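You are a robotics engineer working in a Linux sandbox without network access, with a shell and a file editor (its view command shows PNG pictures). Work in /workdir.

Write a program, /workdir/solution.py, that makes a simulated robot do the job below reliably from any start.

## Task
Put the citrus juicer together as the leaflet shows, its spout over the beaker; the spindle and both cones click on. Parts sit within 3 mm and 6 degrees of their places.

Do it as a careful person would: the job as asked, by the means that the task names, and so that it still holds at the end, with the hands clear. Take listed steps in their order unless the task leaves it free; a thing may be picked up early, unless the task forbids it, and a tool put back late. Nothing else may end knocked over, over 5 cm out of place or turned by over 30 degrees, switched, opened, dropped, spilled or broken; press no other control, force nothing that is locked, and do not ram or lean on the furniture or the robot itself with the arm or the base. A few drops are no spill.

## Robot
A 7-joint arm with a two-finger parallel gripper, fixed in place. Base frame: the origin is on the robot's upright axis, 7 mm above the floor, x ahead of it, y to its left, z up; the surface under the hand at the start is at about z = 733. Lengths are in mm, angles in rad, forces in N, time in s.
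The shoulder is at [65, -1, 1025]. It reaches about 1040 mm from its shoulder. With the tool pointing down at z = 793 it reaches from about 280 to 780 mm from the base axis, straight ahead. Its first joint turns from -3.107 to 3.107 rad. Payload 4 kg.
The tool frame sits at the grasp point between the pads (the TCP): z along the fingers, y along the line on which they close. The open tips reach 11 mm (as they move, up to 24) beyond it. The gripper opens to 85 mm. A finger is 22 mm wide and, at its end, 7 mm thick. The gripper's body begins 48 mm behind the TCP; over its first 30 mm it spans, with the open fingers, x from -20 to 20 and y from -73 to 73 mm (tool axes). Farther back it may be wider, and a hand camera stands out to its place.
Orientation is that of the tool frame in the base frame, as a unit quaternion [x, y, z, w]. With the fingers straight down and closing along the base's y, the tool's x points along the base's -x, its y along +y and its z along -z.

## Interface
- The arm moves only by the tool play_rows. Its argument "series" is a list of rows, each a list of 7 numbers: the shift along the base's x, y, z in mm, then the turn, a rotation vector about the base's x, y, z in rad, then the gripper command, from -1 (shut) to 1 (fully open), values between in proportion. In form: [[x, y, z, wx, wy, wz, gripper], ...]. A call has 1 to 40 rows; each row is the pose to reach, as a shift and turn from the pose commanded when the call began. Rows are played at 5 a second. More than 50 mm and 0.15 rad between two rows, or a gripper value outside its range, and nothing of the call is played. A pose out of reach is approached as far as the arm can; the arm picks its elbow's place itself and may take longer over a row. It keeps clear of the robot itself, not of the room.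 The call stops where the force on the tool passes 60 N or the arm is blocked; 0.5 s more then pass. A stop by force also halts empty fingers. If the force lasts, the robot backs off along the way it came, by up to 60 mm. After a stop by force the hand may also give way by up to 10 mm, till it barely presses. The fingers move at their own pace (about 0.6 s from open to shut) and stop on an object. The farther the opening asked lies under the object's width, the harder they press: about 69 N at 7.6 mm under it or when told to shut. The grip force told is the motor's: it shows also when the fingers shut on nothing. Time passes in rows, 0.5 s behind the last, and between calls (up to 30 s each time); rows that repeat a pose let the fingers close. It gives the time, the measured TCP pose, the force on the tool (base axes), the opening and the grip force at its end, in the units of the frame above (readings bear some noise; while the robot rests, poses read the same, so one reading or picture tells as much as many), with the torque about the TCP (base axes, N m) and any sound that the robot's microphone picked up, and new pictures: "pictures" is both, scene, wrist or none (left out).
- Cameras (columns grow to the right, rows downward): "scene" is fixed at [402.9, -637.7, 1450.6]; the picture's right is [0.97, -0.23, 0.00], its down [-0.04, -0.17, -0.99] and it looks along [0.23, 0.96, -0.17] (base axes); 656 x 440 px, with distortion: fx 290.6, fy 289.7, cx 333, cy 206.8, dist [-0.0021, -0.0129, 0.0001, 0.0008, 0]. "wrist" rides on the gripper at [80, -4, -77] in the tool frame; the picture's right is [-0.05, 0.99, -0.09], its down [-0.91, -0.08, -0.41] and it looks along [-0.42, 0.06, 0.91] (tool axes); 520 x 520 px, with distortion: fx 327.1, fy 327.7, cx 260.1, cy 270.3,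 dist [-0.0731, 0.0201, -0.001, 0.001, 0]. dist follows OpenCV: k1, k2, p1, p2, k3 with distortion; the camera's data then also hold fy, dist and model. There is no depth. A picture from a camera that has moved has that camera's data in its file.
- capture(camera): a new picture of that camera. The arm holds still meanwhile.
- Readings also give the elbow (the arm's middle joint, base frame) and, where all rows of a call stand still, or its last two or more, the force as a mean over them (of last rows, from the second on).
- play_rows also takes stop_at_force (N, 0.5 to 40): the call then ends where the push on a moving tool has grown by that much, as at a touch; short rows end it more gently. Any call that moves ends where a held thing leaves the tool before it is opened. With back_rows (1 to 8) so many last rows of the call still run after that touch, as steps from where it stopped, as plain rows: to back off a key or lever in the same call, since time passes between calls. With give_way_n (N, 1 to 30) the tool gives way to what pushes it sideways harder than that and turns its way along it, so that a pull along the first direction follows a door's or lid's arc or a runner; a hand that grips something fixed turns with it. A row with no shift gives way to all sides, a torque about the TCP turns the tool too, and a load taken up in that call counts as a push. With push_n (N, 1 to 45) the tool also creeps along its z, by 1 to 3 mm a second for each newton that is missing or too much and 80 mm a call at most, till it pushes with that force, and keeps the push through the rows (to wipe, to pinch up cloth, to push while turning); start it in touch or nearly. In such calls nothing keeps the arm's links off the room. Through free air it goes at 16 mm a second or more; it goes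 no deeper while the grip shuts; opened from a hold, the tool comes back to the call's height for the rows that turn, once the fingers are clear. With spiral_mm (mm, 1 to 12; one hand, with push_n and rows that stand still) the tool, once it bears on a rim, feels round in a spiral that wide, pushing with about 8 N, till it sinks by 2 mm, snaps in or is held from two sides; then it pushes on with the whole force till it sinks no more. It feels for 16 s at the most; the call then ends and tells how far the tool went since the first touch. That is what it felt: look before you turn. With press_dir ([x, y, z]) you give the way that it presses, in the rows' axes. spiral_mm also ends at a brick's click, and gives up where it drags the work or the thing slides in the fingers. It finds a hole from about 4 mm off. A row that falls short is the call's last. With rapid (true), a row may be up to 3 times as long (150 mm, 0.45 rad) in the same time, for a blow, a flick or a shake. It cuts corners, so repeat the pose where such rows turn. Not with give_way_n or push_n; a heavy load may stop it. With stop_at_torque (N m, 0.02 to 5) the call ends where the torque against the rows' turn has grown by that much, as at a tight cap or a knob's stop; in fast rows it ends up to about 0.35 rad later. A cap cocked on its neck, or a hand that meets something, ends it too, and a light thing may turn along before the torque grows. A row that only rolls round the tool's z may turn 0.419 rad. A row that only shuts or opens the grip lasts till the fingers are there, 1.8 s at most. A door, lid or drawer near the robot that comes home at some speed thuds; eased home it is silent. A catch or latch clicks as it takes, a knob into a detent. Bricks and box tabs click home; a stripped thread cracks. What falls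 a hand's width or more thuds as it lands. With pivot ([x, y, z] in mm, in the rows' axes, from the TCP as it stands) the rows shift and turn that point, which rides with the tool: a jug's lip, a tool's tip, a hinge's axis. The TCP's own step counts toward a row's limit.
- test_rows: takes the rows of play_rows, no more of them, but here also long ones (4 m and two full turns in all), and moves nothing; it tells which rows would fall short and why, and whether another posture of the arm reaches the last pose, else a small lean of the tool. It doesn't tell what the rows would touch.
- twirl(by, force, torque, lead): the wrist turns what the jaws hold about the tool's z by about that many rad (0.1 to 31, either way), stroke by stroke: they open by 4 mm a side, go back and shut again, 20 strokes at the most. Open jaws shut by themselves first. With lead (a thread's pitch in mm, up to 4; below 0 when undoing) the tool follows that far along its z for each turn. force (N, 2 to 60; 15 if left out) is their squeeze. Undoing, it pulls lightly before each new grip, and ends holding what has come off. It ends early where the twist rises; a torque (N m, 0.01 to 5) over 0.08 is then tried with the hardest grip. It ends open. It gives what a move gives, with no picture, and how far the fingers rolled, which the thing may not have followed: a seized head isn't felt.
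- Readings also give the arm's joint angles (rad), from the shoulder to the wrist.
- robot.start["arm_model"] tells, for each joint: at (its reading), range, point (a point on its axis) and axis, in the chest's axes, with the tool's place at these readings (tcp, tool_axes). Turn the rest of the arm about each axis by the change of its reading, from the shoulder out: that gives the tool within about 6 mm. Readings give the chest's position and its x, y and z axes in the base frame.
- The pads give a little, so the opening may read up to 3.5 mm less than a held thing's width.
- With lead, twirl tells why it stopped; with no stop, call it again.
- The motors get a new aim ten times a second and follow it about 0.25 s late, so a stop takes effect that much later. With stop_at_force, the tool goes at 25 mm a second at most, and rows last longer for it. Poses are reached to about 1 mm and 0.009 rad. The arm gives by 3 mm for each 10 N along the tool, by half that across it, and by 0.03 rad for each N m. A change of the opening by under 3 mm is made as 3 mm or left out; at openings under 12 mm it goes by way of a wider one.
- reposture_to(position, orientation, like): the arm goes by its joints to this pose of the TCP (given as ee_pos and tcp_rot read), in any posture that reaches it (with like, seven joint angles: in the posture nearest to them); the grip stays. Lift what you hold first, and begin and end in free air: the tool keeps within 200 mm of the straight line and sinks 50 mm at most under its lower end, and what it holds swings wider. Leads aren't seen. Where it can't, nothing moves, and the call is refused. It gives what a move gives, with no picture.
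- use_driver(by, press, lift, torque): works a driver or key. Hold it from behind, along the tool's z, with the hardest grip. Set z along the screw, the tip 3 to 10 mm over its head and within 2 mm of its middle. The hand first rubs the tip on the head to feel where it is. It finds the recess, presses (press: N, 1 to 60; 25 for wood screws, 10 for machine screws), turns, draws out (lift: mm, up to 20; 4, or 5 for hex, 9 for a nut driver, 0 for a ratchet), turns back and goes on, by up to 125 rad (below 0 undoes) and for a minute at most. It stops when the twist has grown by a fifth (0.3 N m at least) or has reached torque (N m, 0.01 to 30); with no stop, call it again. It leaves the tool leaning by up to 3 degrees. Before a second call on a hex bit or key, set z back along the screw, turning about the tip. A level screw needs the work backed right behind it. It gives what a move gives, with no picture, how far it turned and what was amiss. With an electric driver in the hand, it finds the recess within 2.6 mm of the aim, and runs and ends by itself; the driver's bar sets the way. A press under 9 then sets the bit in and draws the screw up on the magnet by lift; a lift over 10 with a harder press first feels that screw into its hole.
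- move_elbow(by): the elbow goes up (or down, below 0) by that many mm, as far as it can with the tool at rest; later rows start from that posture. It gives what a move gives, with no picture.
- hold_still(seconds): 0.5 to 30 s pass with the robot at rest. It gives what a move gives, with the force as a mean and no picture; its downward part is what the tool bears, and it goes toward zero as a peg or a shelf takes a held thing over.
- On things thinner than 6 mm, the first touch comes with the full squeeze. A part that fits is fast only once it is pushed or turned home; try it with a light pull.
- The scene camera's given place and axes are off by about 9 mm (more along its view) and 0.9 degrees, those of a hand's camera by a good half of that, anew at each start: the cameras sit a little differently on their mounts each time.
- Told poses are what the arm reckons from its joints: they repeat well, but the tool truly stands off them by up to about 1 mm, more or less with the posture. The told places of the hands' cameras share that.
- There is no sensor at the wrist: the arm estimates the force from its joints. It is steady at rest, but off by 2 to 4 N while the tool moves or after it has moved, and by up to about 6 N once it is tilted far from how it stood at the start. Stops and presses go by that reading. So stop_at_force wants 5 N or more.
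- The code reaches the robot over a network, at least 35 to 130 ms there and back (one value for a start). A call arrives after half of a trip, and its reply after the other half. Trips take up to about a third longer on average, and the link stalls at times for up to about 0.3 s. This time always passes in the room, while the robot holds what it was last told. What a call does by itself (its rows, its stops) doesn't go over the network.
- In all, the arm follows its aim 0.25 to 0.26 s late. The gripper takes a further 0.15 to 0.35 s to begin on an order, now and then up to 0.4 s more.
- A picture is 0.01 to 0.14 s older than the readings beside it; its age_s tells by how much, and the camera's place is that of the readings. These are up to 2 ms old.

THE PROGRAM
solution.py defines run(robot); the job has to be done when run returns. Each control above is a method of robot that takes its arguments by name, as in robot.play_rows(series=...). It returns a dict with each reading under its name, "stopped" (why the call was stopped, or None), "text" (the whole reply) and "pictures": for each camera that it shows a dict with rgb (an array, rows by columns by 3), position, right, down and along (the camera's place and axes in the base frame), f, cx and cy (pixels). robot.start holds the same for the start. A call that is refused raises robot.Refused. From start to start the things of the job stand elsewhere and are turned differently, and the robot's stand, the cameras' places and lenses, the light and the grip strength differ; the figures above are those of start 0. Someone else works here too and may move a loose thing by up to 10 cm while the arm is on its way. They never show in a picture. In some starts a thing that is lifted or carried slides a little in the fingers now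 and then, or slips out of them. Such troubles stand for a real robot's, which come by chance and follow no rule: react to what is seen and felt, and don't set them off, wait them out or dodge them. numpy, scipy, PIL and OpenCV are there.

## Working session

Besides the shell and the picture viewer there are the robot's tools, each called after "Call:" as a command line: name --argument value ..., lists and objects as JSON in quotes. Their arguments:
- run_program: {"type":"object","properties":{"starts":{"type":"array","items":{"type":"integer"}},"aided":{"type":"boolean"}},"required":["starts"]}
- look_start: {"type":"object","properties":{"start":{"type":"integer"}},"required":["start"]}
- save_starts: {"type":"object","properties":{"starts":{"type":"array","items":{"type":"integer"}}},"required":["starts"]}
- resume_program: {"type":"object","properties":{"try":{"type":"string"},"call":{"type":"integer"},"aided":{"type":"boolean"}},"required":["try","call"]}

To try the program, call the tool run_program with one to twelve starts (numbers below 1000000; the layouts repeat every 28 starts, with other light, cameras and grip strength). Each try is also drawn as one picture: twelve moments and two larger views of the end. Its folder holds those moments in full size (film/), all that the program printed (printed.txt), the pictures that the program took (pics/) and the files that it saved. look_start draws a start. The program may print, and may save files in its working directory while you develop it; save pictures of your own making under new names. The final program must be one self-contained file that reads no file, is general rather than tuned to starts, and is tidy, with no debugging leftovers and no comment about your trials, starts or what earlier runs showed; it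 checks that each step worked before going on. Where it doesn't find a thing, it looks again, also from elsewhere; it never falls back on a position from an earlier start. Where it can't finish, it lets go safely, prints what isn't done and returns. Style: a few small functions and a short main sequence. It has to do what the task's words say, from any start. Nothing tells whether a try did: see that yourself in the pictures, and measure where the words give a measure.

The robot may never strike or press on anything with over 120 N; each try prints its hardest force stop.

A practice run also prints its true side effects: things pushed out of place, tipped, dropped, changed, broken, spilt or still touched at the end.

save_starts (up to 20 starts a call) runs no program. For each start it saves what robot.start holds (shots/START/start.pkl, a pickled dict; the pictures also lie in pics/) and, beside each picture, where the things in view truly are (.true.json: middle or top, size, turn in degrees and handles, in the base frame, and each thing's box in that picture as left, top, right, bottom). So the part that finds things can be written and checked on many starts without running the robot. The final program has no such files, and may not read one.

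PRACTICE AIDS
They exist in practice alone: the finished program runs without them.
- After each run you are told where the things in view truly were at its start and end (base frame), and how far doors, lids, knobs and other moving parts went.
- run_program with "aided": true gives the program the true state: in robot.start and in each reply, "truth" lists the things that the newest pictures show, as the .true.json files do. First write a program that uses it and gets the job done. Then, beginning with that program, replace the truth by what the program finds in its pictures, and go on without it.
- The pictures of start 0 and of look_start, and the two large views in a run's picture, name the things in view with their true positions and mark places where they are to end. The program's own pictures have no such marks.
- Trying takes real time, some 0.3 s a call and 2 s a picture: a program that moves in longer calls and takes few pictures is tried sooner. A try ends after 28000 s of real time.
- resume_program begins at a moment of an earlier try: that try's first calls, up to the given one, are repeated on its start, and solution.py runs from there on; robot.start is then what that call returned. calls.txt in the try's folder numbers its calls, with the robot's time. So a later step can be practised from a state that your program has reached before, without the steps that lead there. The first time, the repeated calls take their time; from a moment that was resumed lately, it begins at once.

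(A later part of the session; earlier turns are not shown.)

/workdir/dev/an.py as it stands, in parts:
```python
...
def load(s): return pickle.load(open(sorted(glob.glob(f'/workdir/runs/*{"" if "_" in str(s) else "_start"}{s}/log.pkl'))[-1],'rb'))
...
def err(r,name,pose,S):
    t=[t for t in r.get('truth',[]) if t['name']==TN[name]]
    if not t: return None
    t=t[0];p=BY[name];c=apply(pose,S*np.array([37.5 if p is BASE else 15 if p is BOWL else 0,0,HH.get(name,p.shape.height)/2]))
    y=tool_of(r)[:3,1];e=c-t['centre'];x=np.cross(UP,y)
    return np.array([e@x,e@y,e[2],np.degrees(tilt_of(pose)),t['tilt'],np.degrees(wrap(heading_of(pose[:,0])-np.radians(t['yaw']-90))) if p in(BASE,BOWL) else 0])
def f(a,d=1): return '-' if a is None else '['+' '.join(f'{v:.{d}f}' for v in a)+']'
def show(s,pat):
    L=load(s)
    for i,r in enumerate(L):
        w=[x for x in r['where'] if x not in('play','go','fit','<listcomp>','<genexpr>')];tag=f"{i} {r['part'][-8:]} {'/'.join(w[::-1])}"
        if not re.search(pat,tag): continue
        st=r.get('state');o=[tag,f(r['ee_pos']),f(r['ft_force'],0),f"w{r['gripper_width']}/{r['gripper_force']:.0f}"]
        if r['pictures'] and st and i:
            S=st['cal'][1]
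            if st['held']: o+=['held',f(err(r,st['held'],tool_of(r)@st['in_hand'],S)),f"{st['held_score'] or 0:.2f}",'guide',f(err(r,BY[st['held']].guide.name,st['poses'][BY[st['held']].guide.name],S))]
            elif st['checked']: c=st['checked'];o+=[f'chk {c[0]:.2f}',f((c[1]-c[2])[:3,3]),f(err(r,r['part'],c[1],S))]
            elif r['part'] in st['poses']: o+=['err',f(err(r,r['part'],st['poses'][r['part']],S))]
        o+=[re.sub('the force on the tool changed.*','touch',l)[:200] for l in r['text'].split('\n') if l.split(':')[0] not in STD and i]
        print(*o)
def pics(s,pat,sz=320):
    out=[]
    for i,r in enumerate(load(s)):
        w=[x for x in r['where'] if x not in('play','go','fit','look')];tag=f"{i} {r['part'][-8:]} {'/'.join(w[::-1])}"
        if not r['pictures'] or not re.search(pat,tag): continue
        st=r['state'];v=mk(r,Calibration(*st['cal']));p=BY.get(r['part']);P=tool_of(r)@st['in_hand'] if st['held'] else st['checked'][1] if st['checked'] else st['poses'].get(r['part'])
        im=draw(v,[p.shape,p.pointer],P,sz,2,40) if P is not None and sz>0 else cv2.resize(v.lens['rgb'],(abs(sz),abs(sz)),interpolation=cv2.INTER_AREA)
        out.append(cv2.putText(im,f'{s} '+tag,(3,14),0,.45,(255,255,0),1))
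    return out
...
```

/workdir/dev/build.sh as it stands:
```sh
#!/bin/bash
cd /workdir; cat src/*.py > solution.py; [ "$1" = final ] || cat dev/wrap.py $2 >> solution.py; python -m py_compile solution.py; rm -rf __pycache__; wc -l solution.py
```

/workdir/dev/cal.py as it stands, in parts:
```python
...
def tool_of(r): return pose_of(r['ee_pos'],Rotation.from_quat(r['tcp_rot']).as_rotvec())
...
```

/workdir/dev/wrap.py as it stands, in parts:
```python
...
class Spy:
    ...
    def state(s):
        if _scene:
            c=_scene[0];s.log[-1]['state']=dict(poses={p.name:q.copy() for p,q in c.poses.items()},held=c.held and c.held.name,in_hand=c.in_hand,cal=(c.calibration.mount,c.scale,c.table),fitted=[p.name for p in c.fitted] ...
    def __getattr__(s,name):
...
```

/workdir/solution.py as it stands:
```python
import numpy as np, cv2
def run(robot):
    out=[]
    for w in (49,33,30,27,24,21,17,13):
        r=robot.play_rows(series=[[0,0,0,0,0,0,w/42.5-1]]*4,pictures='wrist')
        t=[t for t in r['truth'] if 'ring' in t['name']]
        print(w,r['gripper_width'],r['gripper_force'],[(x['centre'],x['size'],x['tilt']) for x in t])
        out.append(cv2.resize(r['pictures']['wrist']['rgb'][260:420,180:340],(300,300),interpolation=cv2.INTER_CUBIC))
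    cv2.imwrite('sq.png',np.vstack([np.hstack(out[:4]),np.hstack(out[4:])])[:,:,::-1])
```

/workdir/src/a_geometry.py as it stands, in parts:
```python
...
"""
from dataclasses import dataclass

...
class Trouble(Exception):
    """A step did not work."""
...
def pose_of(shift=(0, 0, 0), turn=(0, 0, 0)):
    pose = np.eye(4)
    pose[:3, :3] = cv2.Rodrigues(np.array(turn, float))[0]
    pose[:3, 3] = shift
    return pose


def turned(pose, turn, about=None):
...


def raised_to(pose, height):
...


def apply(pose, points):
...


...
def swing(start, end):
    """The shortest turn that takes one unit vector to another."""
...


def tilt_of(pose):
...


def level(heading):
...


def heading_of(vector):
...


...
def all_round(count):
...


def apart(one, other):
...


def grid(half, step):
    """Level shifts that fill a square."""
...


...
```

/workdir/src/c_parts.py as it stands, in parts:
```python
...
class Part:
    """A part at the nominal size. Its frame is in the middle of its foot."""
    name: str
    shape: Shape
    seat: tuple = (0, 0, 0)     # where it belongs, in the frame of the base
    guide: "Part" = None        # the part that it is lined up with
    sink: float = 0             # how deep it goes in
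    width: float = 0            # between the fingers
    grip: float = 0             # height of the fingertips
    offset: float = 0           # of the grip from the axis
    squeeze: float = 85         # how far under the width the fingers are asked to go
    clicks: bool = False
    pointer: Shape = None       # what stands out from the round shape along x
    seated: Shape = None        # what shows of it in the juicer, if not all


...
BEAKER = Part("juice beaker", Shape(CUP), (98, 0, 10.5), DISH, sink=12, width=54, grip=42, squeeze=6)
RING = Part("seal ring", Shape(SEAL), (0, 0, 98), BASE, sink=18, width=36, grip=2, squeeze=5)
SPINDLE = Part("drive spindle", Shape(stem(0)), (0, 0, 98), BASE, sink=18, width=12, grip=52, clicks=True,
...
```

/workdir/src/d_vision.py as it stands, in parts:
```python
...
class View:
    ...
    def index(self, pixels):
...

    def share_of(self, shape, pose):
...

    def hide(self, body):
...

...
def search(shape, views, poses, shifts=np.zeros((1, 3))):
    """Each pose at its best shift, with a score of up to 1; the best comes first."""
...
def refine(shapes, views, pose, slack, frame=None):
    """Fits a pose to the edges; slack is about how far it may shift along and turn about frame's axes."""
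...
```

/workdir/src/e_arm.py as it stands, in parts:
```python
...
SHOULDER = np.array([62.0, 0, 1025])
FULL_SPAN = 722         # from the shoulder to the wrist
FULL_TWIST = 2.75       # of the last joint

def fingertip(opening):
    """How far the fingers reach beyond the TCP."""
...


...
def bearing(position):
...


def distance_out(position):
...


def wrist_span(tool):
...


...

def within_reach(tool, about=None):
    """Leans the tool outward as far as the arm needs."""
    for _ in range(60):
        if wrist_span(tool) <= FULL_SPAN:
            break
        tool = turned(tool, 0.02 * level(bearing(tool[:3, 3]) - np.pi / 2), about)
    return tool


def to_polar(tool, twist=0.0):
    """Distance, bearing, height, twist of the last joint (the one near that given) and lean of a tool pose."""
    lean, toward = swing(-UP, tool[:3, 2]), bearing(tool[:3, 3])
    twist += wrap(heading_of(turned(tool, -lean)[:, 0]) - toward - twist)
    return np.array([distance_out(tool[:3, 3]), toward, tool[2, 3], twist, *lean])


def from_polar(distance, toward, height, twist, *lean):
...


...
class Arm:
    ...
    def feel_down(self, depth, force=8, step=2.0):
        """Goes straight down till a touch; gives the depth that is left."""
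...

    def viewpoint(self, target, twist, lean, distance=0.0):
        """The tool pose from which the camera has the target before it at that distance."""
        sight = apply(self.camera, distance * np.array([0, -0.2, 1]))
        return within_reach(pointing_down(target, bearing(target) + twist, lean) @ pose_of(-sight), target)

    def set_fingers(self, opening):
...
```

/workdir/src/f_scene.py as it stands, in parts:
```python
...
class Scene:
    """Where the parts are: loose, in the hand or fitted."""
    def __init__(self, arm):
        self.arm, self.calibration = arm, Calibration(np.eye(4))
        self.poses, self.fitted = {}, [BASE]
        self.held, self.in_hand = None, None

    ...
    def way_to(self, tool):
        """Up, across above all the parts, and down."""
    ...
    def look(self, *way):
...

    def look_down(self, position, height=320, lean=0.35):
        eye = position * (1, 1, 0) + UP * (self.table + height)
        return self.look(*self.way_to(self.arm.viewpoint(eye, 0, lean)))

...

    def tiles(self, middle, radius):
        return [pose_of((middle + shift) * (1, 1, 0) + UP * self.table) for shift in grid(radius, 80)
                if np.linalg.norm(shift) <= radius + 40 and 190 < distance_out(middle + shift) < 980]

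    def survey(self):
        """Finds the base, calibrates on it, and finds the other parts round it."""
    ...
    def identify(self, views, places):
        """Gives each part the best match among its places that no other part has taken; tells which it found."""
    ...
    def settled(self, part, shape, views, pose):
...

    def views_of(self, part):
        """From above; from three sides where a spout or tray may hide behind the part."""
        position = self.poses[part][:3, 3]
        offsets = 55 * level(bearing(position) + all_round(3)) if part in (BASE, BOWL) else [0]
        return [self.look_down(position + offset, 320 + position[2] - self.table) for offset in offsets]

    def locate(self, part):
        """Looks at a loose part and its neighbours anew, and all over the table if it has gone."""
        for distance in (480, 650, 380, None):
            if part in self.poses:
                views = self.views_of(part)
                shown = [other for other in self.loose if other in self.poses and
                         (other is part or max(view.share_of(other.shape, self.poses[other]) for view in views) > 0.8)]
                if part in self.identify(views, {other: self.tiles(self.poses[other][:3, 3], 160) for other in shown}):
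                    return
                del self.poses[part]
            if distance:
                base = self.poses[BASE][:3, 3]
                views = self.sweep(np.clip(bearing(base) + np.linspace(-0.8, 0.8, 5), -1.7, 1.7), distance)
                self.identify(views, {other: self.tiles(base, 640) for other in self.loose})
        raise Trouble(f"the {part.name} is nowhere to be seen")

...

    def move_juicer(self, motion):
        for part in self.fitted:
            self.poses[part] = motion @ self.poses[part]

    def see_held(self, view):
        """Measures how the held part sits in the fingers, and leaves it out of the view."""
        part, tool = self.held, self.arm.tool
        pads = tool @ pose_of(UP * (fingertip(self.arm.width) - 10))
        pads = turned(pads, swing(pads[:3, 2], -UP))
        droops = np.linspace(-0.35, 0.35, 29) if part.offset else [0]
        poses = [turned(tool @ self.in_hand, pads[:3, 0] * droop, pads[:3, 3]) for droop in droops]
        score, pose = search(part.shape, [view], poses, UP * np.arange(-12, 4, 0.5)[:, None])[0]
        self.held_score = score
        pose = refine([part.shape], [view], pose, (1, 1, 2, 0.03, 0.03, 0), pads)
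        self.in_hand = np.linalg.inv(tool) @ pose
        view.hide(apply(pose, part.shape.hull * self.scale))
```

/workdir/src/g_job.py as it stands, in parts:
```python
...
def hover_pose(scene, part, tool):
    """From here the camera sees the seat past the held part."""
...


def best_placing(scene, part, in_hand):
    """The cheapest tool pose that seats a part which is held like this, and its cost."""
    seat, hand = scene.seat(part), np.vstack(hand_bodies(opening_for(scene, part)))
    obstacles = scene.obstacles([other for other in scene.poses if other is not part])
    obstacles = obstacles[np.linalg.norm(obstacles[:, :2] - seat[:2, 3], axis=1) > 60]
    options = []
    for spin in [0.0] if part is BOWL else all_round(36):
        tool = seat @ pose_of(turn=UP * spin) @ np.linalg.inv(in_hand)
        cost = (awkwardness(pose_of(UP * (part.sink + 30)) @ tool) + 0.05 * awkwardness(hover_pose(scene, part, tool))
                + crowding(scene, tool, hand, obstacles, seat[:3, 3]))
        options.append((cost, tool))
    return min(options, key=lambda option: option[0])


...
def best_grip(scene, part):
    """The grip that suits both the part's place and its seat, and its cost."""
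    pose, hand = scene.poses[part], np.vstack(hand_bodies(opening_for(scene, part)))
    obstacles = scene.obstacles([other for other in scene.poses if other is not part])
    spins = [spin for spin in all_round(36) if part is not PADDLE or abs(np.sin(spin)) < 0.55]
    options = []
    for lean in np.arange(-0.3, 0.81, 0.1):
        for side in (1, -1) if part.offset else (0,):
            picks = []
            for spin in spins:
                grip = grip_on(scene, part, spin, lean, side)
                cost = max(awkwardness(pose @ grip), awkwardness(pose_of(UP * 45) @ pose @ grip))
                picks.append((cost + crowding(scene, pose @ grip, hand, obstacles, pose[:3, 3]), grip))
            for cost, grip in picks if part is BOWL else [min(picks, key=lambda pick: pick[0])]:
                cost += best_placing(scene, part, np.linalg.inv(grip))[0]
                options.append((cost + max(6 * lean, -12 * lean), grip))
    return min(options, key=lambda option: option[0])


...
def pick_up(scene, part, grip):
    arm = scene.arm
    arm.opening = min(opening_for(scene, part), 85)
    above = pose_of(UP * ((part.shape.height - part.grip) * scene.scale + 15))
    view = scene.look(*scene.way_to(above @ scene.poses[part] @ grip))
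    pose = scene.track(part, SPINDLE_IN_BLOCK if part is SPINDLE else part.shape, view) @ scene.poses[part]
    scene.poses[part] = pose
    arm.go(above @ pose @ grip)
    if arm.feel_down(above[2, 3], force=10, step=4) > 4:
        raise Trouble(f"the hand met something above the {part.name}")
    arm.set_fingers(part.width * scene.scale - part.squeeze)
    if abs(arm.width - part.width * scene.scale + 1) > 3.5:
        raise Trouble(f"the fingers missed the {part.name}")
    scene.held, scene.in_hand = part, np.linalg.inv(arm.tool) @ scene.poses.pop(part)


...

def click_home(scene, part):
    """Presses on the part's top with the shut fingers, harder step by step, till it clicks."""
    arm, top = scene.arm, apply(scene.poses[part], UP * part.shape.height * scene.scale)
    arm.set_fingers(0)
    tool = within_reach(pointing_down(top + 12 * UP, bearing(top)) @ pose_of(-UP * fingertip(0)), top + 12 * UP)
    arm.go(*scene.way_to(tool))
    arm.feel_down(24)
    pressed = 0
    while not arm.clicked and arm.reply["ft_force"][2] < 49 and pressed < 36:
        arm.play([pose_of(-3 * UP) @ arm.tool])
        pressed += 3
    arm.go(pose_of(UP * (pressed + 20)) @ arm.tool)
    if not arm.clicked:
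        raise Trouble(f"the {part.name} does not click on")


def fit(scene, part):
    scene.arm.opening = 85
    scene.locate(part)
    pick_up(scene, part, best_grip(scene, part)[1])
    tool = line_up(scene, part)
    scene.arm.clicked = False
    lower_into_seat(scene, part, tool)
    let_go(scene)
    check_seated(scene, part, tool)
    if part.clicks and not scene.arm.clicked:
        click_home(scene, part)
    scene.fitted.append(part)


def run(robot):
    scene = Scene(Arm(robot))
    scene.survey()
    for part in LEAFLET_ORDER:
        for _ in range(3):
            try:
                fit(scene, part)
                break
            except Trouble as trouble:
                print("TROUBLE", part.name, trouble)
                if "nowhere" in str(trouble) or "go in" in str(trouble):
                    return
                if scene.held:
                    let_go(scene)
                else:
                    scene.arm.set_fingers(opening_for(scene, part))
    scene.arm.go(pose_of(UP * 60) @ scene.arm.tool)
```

View /workdir/runs/012_start136/sq.png

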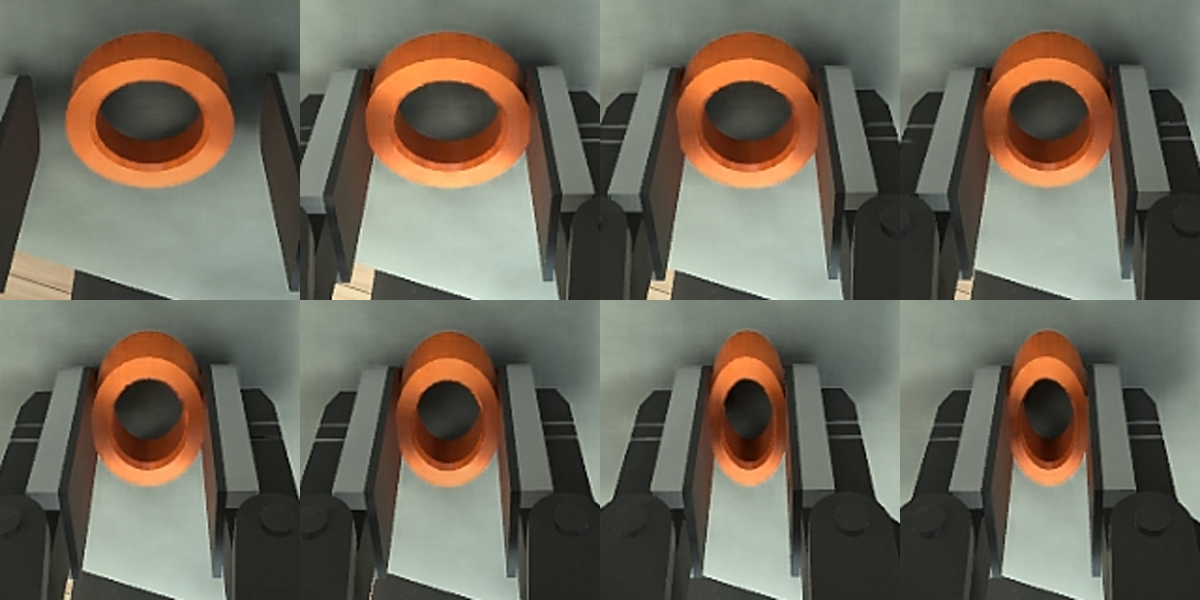

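```bash
cd /workdir/dev && cat > q.py <<'E'
from an import *
for s in sys.argv[1].split(','):
    L=load(s);print('#',s)
    for i in eval(sys.argv[2]):
        if i<len(L):
            r=L[i];t=tool_of(r);print(i,r['where'][3:4],f(r['joint angles'],2),'span',round(wrist_span(t)),'wr_out',round(distance_out(apply(t,-310*UP))),f(to_polar(t)[:4],1))
E
python q.py 120 'range(14)'; python q.py 136 'list(range(0,16))+list(range(20,220,25))'; python an.py 125 'beaker.*line_up' 3 -400; cp m.png m1.png;  python an.py 114,136 'paddle locate/views_of' 4 -400; python -c "
import cv2,numpy as np
a=cv2.imread('m1.png')[:400,:400];b=cv2.imread('m.png');cv2.imwrite('m.png',np.hstack([a,b[:400,:400],b[-400:,:400]]))"
```

```text
# 120
0 [] [-1.37 0.11 0.01 1.54 -0.00 1.49 -1.76] span 533 wr_out 360 [359.8 -1.4 1108.0 -1.8]
1 ['look_down'] [-1.48 -0.02 0.12 1.86 0.01 0.75 -0.01] span 449 wr_out 297 [458.6 -1.6 1097.8 -0.0]
2 ['look_down'] [-1.21 -0.01 -0.08 1.84 0.02 0.76 -0.03] span 451 wr_out 298 [459.2 -1.1 1098.9 -0.0]
3 ['look_down'] [-0.95 -0.00 -0.27 1.84 -0.01 0.75 0.00] span 449 wr_out 297 [459.0 -0.7 1098.1 -0.0]
4 ['look_down'] [-0.69 0.00 -0.47 1.84 0.01 0.75 -0.01] span 449 wr_out 296 [458.5 -0.2 1098.5 -0.0]
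5 ['look_down'] [-0.43 0.01 -0.65 1.83 0.00 0.75 0.01] span 449 wr_out 297 [458.8 0.2 1098.2 -0.0]
6 ['look_down'] [-0.16 0.02 -0.85 1.83 0.02 0.75 -0.01] span 450 wr_out 297 [459.0 0.7 1098.5 -0.0]
7 ['look_down'] [0.09 0.02 -1.05 1.83 0.02 0.75 -0.00] span 449 wr_out 296 [458.3 1.1 1098.3 -0.0]
8 ['look_down'] [0.26 0.05 -1.36 1.83 0.08 0.75 -0.05] span 448 wr_out 296 [458.8 1.6 1098.0 -0.0]
9 ['survey'] [-1.08 0.94 -1.21 1.21 0.75 1.56 1.96] span 601 wr_out 550 [521.6 -0.5 959.3 2.5]
10 ['survey'] [-1.14 0.94 -1.20 1.22 0.77 1.55 2.02] span 599 wr_out 550 [523.4 -0.6 955.3 2.6]
11 ['survey'] [-1.70 0.78 -1.23 1.44 0.30 1.28 1.29] span 549 wr_out 481 [469.1 -0.8 1009.9 1.5]
12 ['survey'] [-0.96 0.56 -0.65 1.43 0.32 1.35 -0.27] span 553 wr_out 485 [456.5 -0.6 982.6 0.0]
13 ['survey'] [-2.24 0.06 -1.62 2.53 -0.00 -0.05 0.09] span 234 wr_out 166 [357.0 -0.6 945.2 0.0]
# 136
0 [] [1.02 0.27 0.00 1.32 0.00 1.55 2.13] span 584 wr_out 424 [424.2 1.0 1116.0 2.1]
1 ['look_down'] [1.43 0.00 -0.18 1.81 0.01 0.78 -0.01] span 460 wr_out 303 [465.8 1.6 1106.7 -0.0]
2 ['look_down'] [1.16 0.00 0.02 1.81 -0.01 0.78 0.00] span 461 wr_out 305 [466.5 1.2 1106.7 -0.0]
3 ['look_down'] [0.90 -0.01 0.21 1.82 0.01 0.78 0.00] span 460 wr_out 303 [465.6 0.7 1106.7 -0.0]
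4 ['look_down'] [0.64 -0.01 0.41 1.81 0.00 0.79 -0.01] span 462 wr_out 305 [466.4 0.2 1107.5 -0.0]
5 ['look_down'] [0.38 -0.01 0.60 1.82 0.02 0.78 -0.02] span 461 wr_out 305 [466.3 -0.2 1106.7 -0.0]
6 ['look_down'] [0.13 -0.03 0.79 1.83 0.05 0.78 -0.05] span 461 wr_out 304 [466.2 -0.7 1107.2 -0.0]
7 ['look_down'] [-0.11 -0.05 0.99 1.84 0.08 0.78 -0.07] span 460 wr_out 304 [466.2 -1.1 1107.1 -0.0]
8 ['look_down'] [-0.27 -0.09 1.25 1.84 0.16 0.79 -0.14] span 462 wr_out 305 [466.2 -1.6 1106.7 -0.0]
9 ['survey'] [0.45 0.95 0.09 0.55 0.01 1.75 2.01] span 707 wr_out 654 [623.5 0.4 987.1 2.0]
10 ['survey'] [0.84 1.06 -0.12 0.41 0.05 1.72 2.52] span 719 wr_out 677 [663.3 0.9 957.3 2.5]
11 ['survey'] [0.56 0.84 -0.10 0.74 -0.38 1.56 1.59] span 685 wr_out 627 [635.2 0.8 1022.7 1.4]
12 ['survey'] [0.98 1.02 0.28 0.43 -0.24 1.75 0.06] span 718 wr_out 669 [655.9 0.9 977.4 -0.0]
13 ['survey'] [1.02 0.33 0.12 2.03 -0.42 0.09 0.41] span 398 wr_out 357 [556.1 0.9 962.5 -0.0]
14 ['survey'] [1.11 0.99 0.68 0.64 -0.55 1.63 -1.11] span 700 wr_out 657 [655.7 0.9 957.3 -1.3]
15 ['survey'] [1.19 0.99 0.88 0.41 -0.56 1.85 -2.41] span 721 wr_out 648 [643.3 1.0 1034.8 -2.6]
20 ['fit'] [0.76 1.17 0.33 0.86 -0.47 0.88 0.46] span 669 wr_out 668 [757.1 0.7 760.9 0.2]
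45 ['pick_up'] [1.32 0.74 0.33 1.76 -0.34 0.69 0.23] span 478 wr_out 474 [474.5 1.1 780.7 -0.1]
70 ['fit'] [1.05 0.96 0.41 0.74 -0.33 1.49 0.21] span 686 wr_out 653 [653.3 0.9 927.5 0.1]
95 ['fit'] [1.04 0.95 0.42 0.60 -0.34 1.63 0.01] span 703 wr_out 653 [653.7 0.9 974.4 -0.1]
120 ['look_down'] [1.13 -0.03 0.20 1.86 0.01 0.75 -0.01] span 448 wr_out 293 [455.8 0.9 1099.4 -0.0]
145 ['fit'] [1.00 0.95 0.23 0.84 -0.20 1.35 0.16] span 672 wr_out 648 [652.5 0.9 892.8 0.1]
170 [] [0.99 0.94 0.23 0.70 -0.19 1.51 0.08] span 691 wr_out 651 [654.1 0.9 947.6 0.0]
195 ['fit'] [0.96 0.93 0.14 0.61 -0.11 1.59 0.05] span 701 wr_out 652 [653.1 0.9 973.2 0.0]
```

View /workdir/dev/m.png

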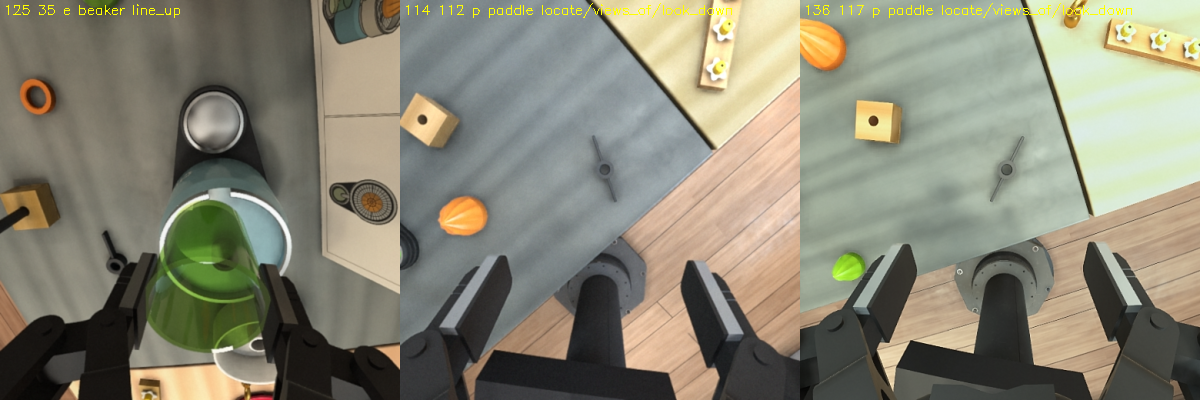

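```bash
cd /workdir/dev && python an.py 136,114 '(bowl|paddle).*(views_of|pick_up/look|line_up|check)' | cut -c1-200; python an.py 136,114 '(bowl).*(pick_up$|line_up|check)' 3 400
```

```text
# 136
87 ice bowl locate/views_of/look_down/look [708.1 261.9 955.8] [-1 -0 1] w85.1/0 err [0.4 0.6 -0.6 0.0 0.0 -1.1]
88 ice bowl locate/views_of/look_down/look [615.3 272.3 956.3] [1 0 3] w85.1/0 err [0.4 0.7 -0.6 0.0 0.0 -1.1]
89 ice bowl locate/views_of/look_down/look [648.8 189.1 956.5] [0 0 -1] w85.1/0 err [-0.2 -0.0 -0.6 0.0 0.0 -1.4]
90 ice bowl pick_up/look [699.2 254.1 826.6] [-1 0 -1] w42.5/0 err [-0.4 -0.1 -0.6 0.0 0.0 -1.4]
94 ice bowl line_up/look [399.5 466.1 974.9] [1 -2 -2] w28.4/25 held [-0.2 0.0 -0.1 0.5 0.0 -0.8] 0.34 guide [0.1 0.5 -0.5 0.0 0.0 0.3]
102 ice bowl check_seated/look [400.0 466.0 971.8] [1 1 -1] w42.8/0 chk 0.56 [-0.1 -0.1 -0.3] [0.2 -0.0 -0.9 0.2 0.0 -1.4]
117 p paddle locate/views_of/look_down/look [475.9 99.4 956.4] [-0 1 2] w85.1/0
123 p paddle locate/views_of/look_down/look [475.0 99.3 955.8] [0 1 -0] w85.1/0
129 p paddle locate/views_of/look_down/look [475.2 99.3 955.2] [0 1 1] w85.1/0
135 p paddle locate/views_of/look_down/look [475.2 98.5 956.5] [0 1 0] w85.1/0 err [0.2 0.3 -0.9 0.0 0.0 0.0]
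136 p paddle pick_up/look [519.9 105.4 784.6] [-0 0 2] w39.6/0 err [-0.4 0.0 -0.9 0.0 0.0 0.0]
140 p paddle line_up/look [426.8 483.4 956.7] [0 -1 -1] w23.9/24 held [-0.2 0.1 0.1 0.6 0.0 0.0] 0.41 guide [0.6 0.4 -1.0 0.0 0.0 0.0]
148 p paddle check_seated/look [426.1 482.9 971.2] [0 2 -0] w39.2/0 chk 0.45 [-0.1 -0.1 -1.2] [-0.8 0.0 -1.5 0.2 0.0 0.0]
# 114
81 ice bowl locate/views_of/look_down/look [705.9 241.0 962.2] [-1 -2 -1] w85.2/0 err [1.0 0.4 -1.2 0.0 0.0 0.9]
82 ice bowl locate/views_of/look_down/look [612.8 252.3 962.1] [-3 -2 -0] w85.2/0 err [1.0 0.5 -1.2 0.0 0.0 0.9]
83 ice bowl locate/views_of/look_down/look [644.4 170.9 962.5] [-2 -3 -0] w85.2/0 err [0.2 0.3 -1.2 0.0 0.0 -0.5]
84 ice bowl pick_up/look [703.2 237.7 833.6] [-1 0 0] w42.0/0 err [-0.9 0.4 -1.2 0.0 0.0 -0.5]
88 ice bowl line_up/look [359.1 374.2 977.2] [-0 -2 -1] w27.6/83 held [-0.6 -0.4 -0.3 0.2 0.0 -0.0] 0.27 guide [-0.3 -0.4 -1.0 0.0 0.0 0.2]
97 ice bowl check_seated/look [358.2 373.9 974.8] [-1 -1 -2] w42.0/0 chk 0.53 [1.2 1.2 2.8] [-0.7 0.1 -0.8 2.4 3.0 0.2]
112 p paddle locate/views_of/look_down/look [484.6 50.2 961.6] [-1 -2 -1] w85.2/0
118 p paddle locate/views_of/look_down/look [484.7 50.8 962.3] [-3 -2 -1] w85.2/0
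124 p paddle locate/views_of/look_down/look [484.3 50.5 962.1] [-2 1 -1] w85.2/0
130 p paddle locate/views_of/look_down/look [484.5 50.6 961.4] [-1 -4 -1] w85.2/0
```

View /workdir/dev/m.png

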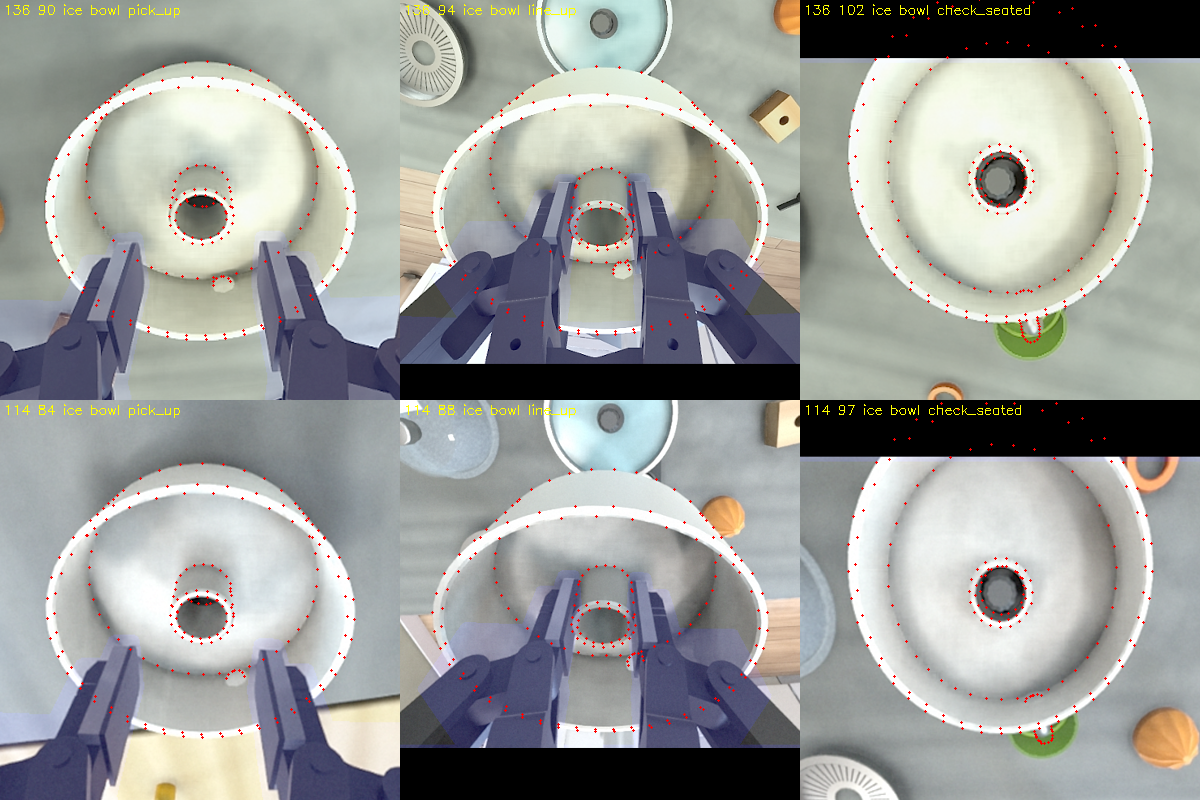

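```bash
cd /workdir/dev && python an.py 136,114 '(bowl).*(lower|let_go)' | cut -c1-200; python - <<'E'
from an import *
for s in (136,114):
    L=load(s)
    for i,r in enumerate(L):
        if r['pictures'] and 'bowl' in r['part'] or (r['pictures'] and 'strainer' in r['part']):
            print(s,i,[(t['name'][-6:],t['centre'],t['yaw'],t['tilt'],t['foot_top_z']) for t in r['truth'] if t['name'] in('juicer base','spouted juice bowl')], round(np.degrees(heading_of(r['state']['poses']['juicer base'][:,0]))+90,1))
E
```

```text
# 136
95 ice bowl lower_into_seat [453.8 523.3 974.4] [-1 -1 -1] w28.4/25
96 ice bowl lower_into_seat/feel_down [453.7 523.6 885.7] [-1 0 -1] w28.4/25
97 ice bowl lower_into_seat [454.0 522.7 885.9] [1 -1 -2] w28.4/25
98 ice bowl lower_into_seat [454.0 522.7 886.0] [1 -1 -2] w28.4/25
99 ice bowl lower_into_seat/feel_down [454.1 523.2 869.9] [-0 -0 1] w28.4/25 stopped in row 16: touch
100 ice bowl let_go/set_fingers [454.1 523.2 869.9] [-1 0 1] w42.8/0
101 ice bowl let_go [453.8 523.1 971.4] [0 0 -1] w42.8/0
# 114
89 ice bowl lower_into_seat [412.5 430.6 977.0] [-2 -2 -3] w27.6/83
90 ice bowl lower_into_seat/feel_down [412.6 430.5 890.8] [-0 -2 -0] w27.6/82
91 ice bowl lower_into_seat [412.6 430.4 891.0] [-1 -1 -1] w27.6/82
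92 ice bowl lower_into_seat [412.8 431.5 890.4] [-2 -1 -1] w27.6/83
93 ice bowl lower_into_seat/feel_down [412.1 430.4 877.6] [-1 0 -0] w27.6/83 stopped in row 13: touch
94 ice bowl lower_into_seat/feel_down [412.5 430.4 877.5] [-1 0 -2] w27.6/83 stopped in row 7: touch
95 ice bowl let_go/set_fingers [412.8 431.7 877.4] [-0 -1 -1] w42.0/0
96 ice bowl let_go [413.2 430.9 974.6] [-2 -1 -2] w42.0/0
136 87 [('r base', [433.0, 493.0, 789.0], -34.0, 0, [733.0, 845.0]), ('e bowl', [687.0, 246.0, 761.0], -56.0, 0, [733.0, 789.0])] -33.7
136 88 [('r base', [433.0, 493.0, 789.0], -34.0, 0, [733.0, 845.0]), ('e bowl', [687.0, 246.0, 761.0], -56.0, 0, [733.0, 789.0])] -33.7
136 89 [('r base', [433.0, 493.0, 789.0], -34.0, 0, [733.0, 845.0]), ('e bowl', [687.0, 246.0, 761.0], -56.0, 0, [733.0, 789.0])] -33.7
136 90 [('r base', [433.0, 493.0, 789.0], -34.0, 0, [733.0, 845.0]), ('e bowl', [687.0, 246.0, 761.0], -56.0, 0, [733.0, 789.0])] -33.7
136 94 [('r base', [433.0, 493.0, 789.0], -34.0, 0, [733.0, 845.0]), ('e bowl', [391.0, 454.0, 961.0], -33.0, 0, [932.0, 989.0])] -33.7
136 102 [('r base', [433.0, 493.0, 789.0], -34.0, 0, [733.0, 845.0]), ('e bowl', [446.0, 511.0, 856.0], -32.0, 0, [828.0, 884.0])] -33.7
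136 103 [('r base', [433.0, 493.0, 789.0], -34.0, 0, [733.0, 845.0]), ('e bowl', [446.0, 511.0, 856.0], -32.0, 0, [828.0, 884.0])] -33.7
136 104 [('r base', [433.0, 493.0, 789.0], -34.0, 0, [733.0, 845.0]), ('e bowl', [446.0, 511.0, 856.0], -32.0, 0, [828.0, 884.0])] -33.7
136 108 [('r base', [433.0, 493.0, 789.0], -34.0, 0, [733.0, 845.0]), ('e bowl', [446.0, 511.0, 856.0], -32.0, 0, [828.0, 884.0])] -33.7
136 116 [('r base', [433.0, 493.0, 789.0], -34.0, 0, [733.0, 845.0]), ('e bowl', [446.0, 511.0, 856.0], -32.0, 0, [828.0, 884.0])] -33.7
114 81 [('r base', [399.0, 398.0, 796.0], -24.0, 0, [742.0, 850.0]), ('e bowl', [715.0, 231.0, 769.0], 59.0, 0, [742.0, 796.0])] -23.8
114 82 [('r base', [399.0, 398.0, 796.0], -24.0, 0, [742.0, 850.0]), ('e bowl', [715.0, 231.0, 769.0], 59.0, 0, [742.0, 796.0])] -23.8
114 83 [('r base', [399.0, 398.0, 796.0], -24.0, 0, [742.0, 850.0]), ('e bowl', [715.0, 231.0, 769.0], 59.0, 0, [742.0, 796.0])] -23.8
114 84 [('r base', [399.0, 398.0, 796.0], -24.0, 0, [742.0, 850.0]), ('e bowl', [715.0, 231.0, 769.0], 59.0, 0, [742.0, 796.0])] -23.8
114 88 [('r base', [399.0, 398.0, 796.0], -24.0, 0, [742.0, 850.0]), ('e bowl', [354.0, 361.0, 963.0], -24.0, 0, [936.0, 990.0])] -23.8
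114 97 [('r base', [399.0, 398.0, 796.0], -24.0, 0, [741.0, 850.0]), ('e bowl', [407.0, 418.0, 863.0], -24.0, 3, [830.0, 895.0])] -23.8
114 98 [('r base', [399.0, 398.0, 796.0], -24.0, 0, [741.0, 850.0]), ('e bowl', [407.0, 418.0, 863.0], -24.0, 3, [830.0, 895.0])] -23.8
114 99 [('r base', [399.0, 398.0, 796.0], -24.0, 0, [741.0, 850.0]), ('e bowl', [407.0, 418.0, 863.0], -24.0, 3, [830.0, 895.0])] -23.8
114 103 [('r base', [399.0, 398.0, 796.0], -24.0, 0, [741.0, 850.0]), ('e bowl', [407.0, 418.0, 863.0], -24.0, 3, [830.0, 895.0])] -23.8
114 111 [('r base', [399.0, 398.0, 796.0], -24.0, 0, [741.0, 850.0]), ('e bowl', [407.0, 419.0, 861.0], -24.0, 0, [833.0, 888.0])] -23.8
```

```bash
cd /workdir && ls runs/011_start136 && python - <<'E'
import re
def sub(f,a,b):
    s=open(f).read(); assert s.count(a)==1,(f,a,s.count(a)); open(f,'w').write(s.replace(a,b))
def between(f,a,b,new):
    s=open(f).read(); i=s.index(a); j=s.index(b,i) if b else len(s); open(f,'w').write(s[:i]+new+s[j:])
open('dev/ed.py','w').write('''def sub(f,a,b):
    f=F(f);s=open(f).read(); assert s.count(a)==1,(f,a,s.count(a)); open(f,'w').write(s.replace(a,b))
def between(f,a,b,new):
    f=F(f);s=open(f).read(); i=s.index(a); j=s.index(b,i) if b else len(s); open(f,'w').write(s[:i]+new+s[j:])
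def F(f):
    import glob
    return glob.glob(f'/workdir/src/{f}_*.py')[0] if len(f)==1 else f
''')
E
cd dev && python - <<'E'
from ed import *
sub('c','''    clicks: bool = False
''','''    give: float = 0             # how much it is squashed then
    clicks: bool = False
''')
sub('c','grip=2, squeeze=5)','grip=2, squeeze=5, give=5)')
sub('e','''FULL_SPAN = 722         # from the shoulder to the wrist
''','''LEAST_SPAN = 270        # from the shoulder to the wrist
FULL_SPAN = 722
''')
between('e','def within_reach','def to_polar','''def within_reach(tool, about=None):
    """Leans the tool outward or inward as far as the arm needs."""
    for _ in range(60):
        excess = wrist_span(tool) - np.clip(wrist_span(tool), LEAST_SPAN, FULL_SPAN)
        if not excess:
            break
        tool = turned(tool, 0.02 * np.sign(excess) * level(bearing(tool[:3, 3]) - np.pi / 2), about)
    return tool


''')
sub('e','''    def viewpoint(''','''    def straighten(self):
        """Evens out the first and third joints, which share a turn while the upper arm stands upright."""
        joints = np.array(self.reply["joint angles"])
        if abs(joints[2]) > 0.5 and abs(joints[1]) < 0.4:
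            like = joints + joints[2] * np.array([1, 0, -1, 0, 0, 0, 0])
            with suppress(self.robot.Refused):
                self.reply = self.robot.reposture_to(position=list(self.reply["ee_pos"]),
                                                     orientation=list(self.reply["tcp_rot"]), like=like.tolist())

    def viewpoint(''')
sub('a','from dataclasses','from contextlib import suppress\nfrom dataclasses')
between('f','    def look_down','    def tiles','''    def look_down(self, eye, lean=0.35):
        view = self.look(*self.way_to(self.arm.viewpoint(eye, 0, lean))[:2])
        self.arm.straighten()
        return view

    def look_round(self, position, height):
        """From above and from three sides, since a spout may hide and a flat top may glare."""
        sides = level(bearing(position) + np.array([1, 3, 5]) * np.pi / 3)
        return [self.look_down(position + height * (UP + 0.22 * side)) for side in sides]

    def sweep(self, bearings, distance):
        if abs(bearings[-1] - bearing(self.arm.tool[:3, 3])) < abs(bearings[0] - bearing(self.arm.tool[:3, 3])):
            bearings = bearings[::-1]
        return [self.look_down(from_polar(distance, toward, self.table + 470, 0, 0, 0, 0)[:3, 3], 0.55)
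                for toward in bearings]

''')
between('f','    def views_of','    def move_juicer','''    def find_on_table(self, part):
        """Looks for a part and its neighbours round the place where it was last."""
        views = self.look_round(self.tiles(self.poses[part][:3, 3], 0)[0][:3, 3], 330)
        shown = [other for other in self.loose if other in self.poses and
                 (other is part or max(view.share_of(other.shape, self.poses[other]) for view in views) > 0.8)]
        return part in self.identify(views, {other: self.tiles(self.poses[other][:3, 3], 160) for other in shown})

    def find_on_juicer(self, part):
        """Looks for a part in its seat, or caught above it."""
        seat, shape = self.seat(part), part.seated or part.shape
        views = self.look_round(seat[:3, 3], 230)
        score, pose = search(shape, views, [seat], grid(4, 0.5))[0]
        tilted = [seat] + [turned(seat, tilt * axis) for tilt in (0.1, 0.2, 0.3) for axis in level(all_round(10))]
        shifts = np.vstack([grid(9, 1.5) + UP * rise for rise in range(3, int(part.sink) + 12, 3)])
        other_score, other_pose = search(shape, views, tilted, shifts)[0]
        self.checked = [score, other_score]
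        if 0.85 * other_score > score:
            score, pose = other_score, other_pose
        if score > 0.2:
            self.poses[part] = self.settled(part, shape, views, refine([shape], views, pose, (2, 2, 3, 0.05, 0.05, 0)))
        self.checked += [self.poses.get(part), seat]
        return score > 0.2

    def is_seated(self, part):
        pose, seat = self.poses[part], self.seat(part)
        rise = abs(pose - seat)[2, 3] + tilt_of(pose) * part.shape.radius
        return apart(pose, seat) < 4 and rise < 3 + 4 * part.clicks

    def locate(self, part):
        """Looks for a loose part where it was last, and all over the table if it has gone."""
        if part in self.poses and apart(self.poses[part], self.seat(part)) < 20 and self.find_on_juicer(part):
            return
        for distance in (480, 650, 380, None):
            if part in self.poses and self.find_on_table(part):
                return
            self.poses.pop(part, None)
            if distance:
                base = self.poses[BASE][:3, 3]
                views = self.sweep(np.clip(bearing(base) + np.linspace(-0.8, 0.8, 5), -1.7, 1.7), distance)
                self.identify(views, {other: self.tiles(base, 640) for other in self.loose})
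        raise Trouble(f"the {part.name} is nowhere to be seen")

    def locate_juicer(self):
        anchor, last = self.anchor, self.poses[self.anchor]
        views = self.look_round(apply(last, UP * anchor.shape.height), 270)
        score, pose = search(anchor.shape, views, [pose_of(shift) @ last for shift in grid(80, 80)], grid(40, 2))[0]
        if score < 0.2:
            raise Trouble("the juicer is nowhere to be seen")
        self.move_juicer(self.settled(anchor, anchor.shape, views, pose) @ np.linalg.inv(last))

    def track(self, part, shape, view):
        """The level shift of a part from where it was last seen, if it is still about there."""
        score, pose = search(shape, [view], [self.poses[part]], grid(12, 1))[0]
        self.track_score = score
        if score < 0.2:
            raise Trouble(f"the {part.name} is not where it was")
        return refine([shape], [view], pose, (5, 5, 0, 0, 0, 0)) @ np.linalg.inv(self.poses[part])

    def track_juicer(self, view, guide):
        landmark = guide if guide is DISH else self.anchor
        self.move_juicer(self.track(landmark, landmark.shape, view))
        if guide is not landmark:
            self.poses[guide] = refine([guide.seated or guide.shape], [view], self.poses[guide], (1, 1, 0, 0, 0, 0))

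''')
between('f','    def see_held',None,'''    def fingers_fit(self, part):
        return abs(part.width * self.scale - part.give - 1 - self.arm.width) < 3.5

    def see_held(self, view):
        """Measures how the held part sits in the fingers, and leaves it out of the view."""
        part = self.held
        tool = self.arm.tool @ np.diag([1, 1 - part.give / part.width, 1, 1])
        pads = self.arm.tool @ pose_of(UP * (fingertip(self.arm.width) - 10))
        pads = turned(pads, swing(pads[:3, 2], -UP))
        droops = np.linspace(-0.35, 0.35, 29) if part.offset else [0]
        poses = [turned(tool @ self.in_hand, pads[:3, 0] * droop, pads[:3, 3]) for droop in droops]
        score, pose = search(part.shape, [view], poses, UP * np.arange(-12, 4, 0.5)[:, None])[0]
        self.held_score = score
        if score < 0.12 or not self.fingers_fit(part):
            self.poses[part], self.held = self.taken_at @ self.in_hand, None
            raise Trouble(f"the {part.name} is not in the fingers")
        pose = refine([part.shape, part.pointer], [view], pose, (1, 1, 2, 0.03, 0.03, 0.05 * (part is PADDLE)), pads)
        self.in_hand = np.linalg.inv(tool) @ pose
        view.hide(apply(pose, part.shape.hull * self.scale))


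''')
sub('f','self.held, self.in_hand = None, None','self.held, self.in_hand, self.taken_at = None, None, None')
sub('g','''        options.append((cost, tool))
    return min''','''        options.append((cost + 20 * (part is PADDLE and abs(np.cos(spin)) > 0.01), tool))
    return min''')
sub('g','picks if part is BOWL else','picks if part.pointer else')
between('g','    if abs(arm.width - part','def click_home','''    if not scene.fingers_fit(part):
        raise Trouble(f"the fingers missed the {part.name}")
    scene.held, scene.in_hand, scene.taken_at = part, np.linalg.inv(arm.tool) @ scene.poses.pop(part), arm.tool


def line_up(scene, part):
    """Carries the part to the juicer and looks at both; gives the pose that it is to take."""
    tool = best_placing(scene, part, scene.in_hand)[1]
    spin = np.linalg.inv(scene.seat(part)) @ tool @ scene.in_hand
    scene.track_juicer(scene.look(*scene.way_to(hover_pose(scene, part, tool))[:2]), part.guide)
    if tilt_of(tool @ scene.in_hand) > 0.15:
        raise Trouble(f"the {part.name} hangs askew in the fingers")
    return scene.seat(part) @ spin


def nudges(part):
    """Small shifts of a seat; for the keyed bowl, also turns."""
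    shifts = [size * level(step * np.pi / 3) for size in (0, 1, 2) for step in ((0, 3, 1, 4, 2, 5) if size else (0,))]
    turns = (0, 0.035, -0.035) if part is BOWL else (0,)
    return [pose_of(shift, UP * turn) for shift in shifts for turn in turns]


def lower_into_seat(scene, part, seat):
    """Lowers the part by touch; where it lands on a rim, tries again a little to the side."""
    arm, allowed = scene.arm, 2.2 + 3 * part.clicks

    def gap():
        return (arm.tool @ scene.in_hand - seat)[2, 3]

    arm.go(*scene.way_to(seat @ np.linalg.inv(scene.in_hand))[:2])
    arm.feel_down(gap() - part.sink * scene.scale - 6, force=10, step=4)
    for nudge in nudges(part):
        aim = raised_to(seat @ nudge @ np.linalg.inv(scene.in_hand), arm.tool[2, 3] + 3)
        arm.go(aim)
        before = np.inf
        while allowed < gap() < before - 1:
            before = gap()
            arm.feel_down(before + 8, step=1.5)
        if gap() > allowed:
            scene.look(arm.tool)
        if gap() <= allowed:
            return
    raise Trouble(f"the {part.name} does not go in")


def let_go(scene):
    """Opens the fingers a little and draws the hand up."""
    arm = scene.arm
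    if scene.held:
        scene.poses[scene.held], scene.held = arm.tool @ scene.in_hand, None
    arm.set_fingers(arm.width + 16)
    arm.go(scene.way_to(arm.tool)[0])


def free_hand(scene):
    """Sets what the hand still holds back where it was taken."""
    arm = scene.arm
    for _ in range(3):
        with suppress(Trouble):
            if scene.held:
                scene.look(*scene.way_to(scene.taken_at)[:2])
                arm.go(raised_to(scene.taken_at, scene.taken_at[2, 3] + 50))
                arm.feel_down(54)
            return let_go(scene)


''')
between('g','def fit(',None,'''def fit(scene, part):
    arm = scene.arm
    arm.opening = 85
    scene.locate(part)
    if not scene.is_seated(part):
        pick_up(scene, part, best_grip(scene, part)[1])
        seat = line_up(scene, part)
        arm.clicked = False
        lower_into_seat(scene, part, seat)
        let_go(scene)
        arm.opening = 85
        if not (scene.find_on_juicer(part) and scene.is_seated(part)):
            raise Trouble(f"the {part.name} is not in its seat")
    if part.clicks and not arm.clicked:
        click_home(scene, part)
    scene.accept(part)


def fit_patiently(scene, part):
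    for attempt in range(6):
        try:
            if attempt:
                scene.locate_juicer()
            return fit(scene, part)
        except Trouble as trouble:
            print(f"Fitting the {part.name}: {trouble}")
            free_hand(scene)
    raise Trouble(f"the {part.name} could not be fitted")


def run(robot):
    scene = Scene(Arm(robot))
    try:
        scene.survey()
        for part in LEAFLET_ORDER:
            fit_patiently(scene, part)
        print("The juicer is put together.")
    except (Trouble, robot.Refused) as trouble:
        free_hand(scene)
        print(f"Stopped: {trouble}. Not fitted: {', '.join(part.name for part in scene.loose)}.")
''')
sub('f','''    def locate(self, part):''','''    def accept(self, part):
        """From now on the part belongs to the juicer."""
        seat = self.seat(part)
        seat[:2, 3] = apply(self.poses[part], (part.seated or part.shape).hull.mean(0))[:2]
        self.poses[part] = seat
        self.fitted.append(part)

    def locate(self, part):''')
sub('wrap.py',"held_score=c.__dict__.pop('held_score',None)","held_score=c.__dict__.pop('held_score',None),track_score=c.__dict__.pop('track_score',None)")
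sub('an.py',"elif st['checked']: c=st['checked'];o+=[f'chk {c[0]:.2f}',f((c[1]-c[2])[:3,3]),f(err(r,r['part'],c[1],S))]","elif st['checked']: c=st['checked'];o+=[f'chk {c[0]:.2f}/{c[1]:.2f}',f((c[2]-c[3])[:3,3]),f(err(r,r['part'],c[2],S))]")
sub('an.py',"st['checked'][1] if","st['checked'][2] if")
E
sed -i "s/if r\['pictures'\] and st/if r.get('pictures') and st/; s/if not r\['pictures'\] or/if not r.get('pictures') or/" an.py; ./build.sh dev; grep -n "UNFIT \*" ../src/g_job.py
```

```text
calls.txt
film
film.png
log.pkl
pics
printed.txt
solution.py
991 solution.py
13:    return (UNFIT * (span > FULL_SPAN or abs(twist) > FULL_TWIST) + 0.3 * abs(twist)
```

```bash
cd /workdir/dev && cat > sm.py <<'E'
from an import *
import os
def summary(s,verbose):
    L=load(s);out=[];TR={}
    for r in L: TR.update({t['name']:t for t in r.get('truth') or []})
    for p in LEAFLET_ORDER:
        R=[(i,r) for i,r in enumerate(L) if r['part']==p.name]
        if not R: continue
        n=sum(r['where'][:3]==['play','go','lower_into_seat'] for i,r in R)-sum(r['where'][:4]==['play','go','look','line_up'] for i,r in R)
        o=[]
        for i,r in R:
            st=r['state'];S=st['cal'][1]
            if st['checked']: c=st['checked'];d=(c[2]-c[3])[:3,3];o+=[f'c{c[0]:.2f}/{c[1]:.2f} xy{np.hypot(*d[:2]):.1f} z{d[2]:.1f} t{tilt_of(c[2])*p.shape.radius:.1f}']
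            if r['where'][1:4]==['set_fingers','let_go','fit']: o+=[f"gap{st['poses'][p.name][2,3]-st['cal'][2]-p.seat[2]*S:.1f}"]
            if 'line_up' in r['where'] and r.get('pictures'): o+=[f"h{st['held_score'] or 0:.2f} k{st['track_score'] or 0:.2f}"]
            if 'pick_up' in r['where'] and r.get('pictures'): o+=[f"@{i} p{st['track_score'] or 0:.2f}"]
        out.append((p.name.split()[0 if 'cone' in p.name else 1][:6],n,' '.join(o)))
    if verbose:
        print('#',s);[print(*x) for x in out if re.search(verbose,x[0])]
    else: print(s,' '.join(f'{a}:{n}' for a,n,_ in out),'| thud',[(i,r['part'][-6:]) for i,r in enumerate(L) if 'thud' in r['text'] or 'left the tool' in r['text']],'q3',max(abs(r['joint angles'][2]) for r in L))
if __name__=='__main__':
    for s in eval(f'[*{sys.argv[1]}]') if 'range' in sys.argv[1] else sys.argv[1].split(','): summary(s,sys.argv[2] if len(sys.argv)>2 else '')
E
```

```text
(no output)
```

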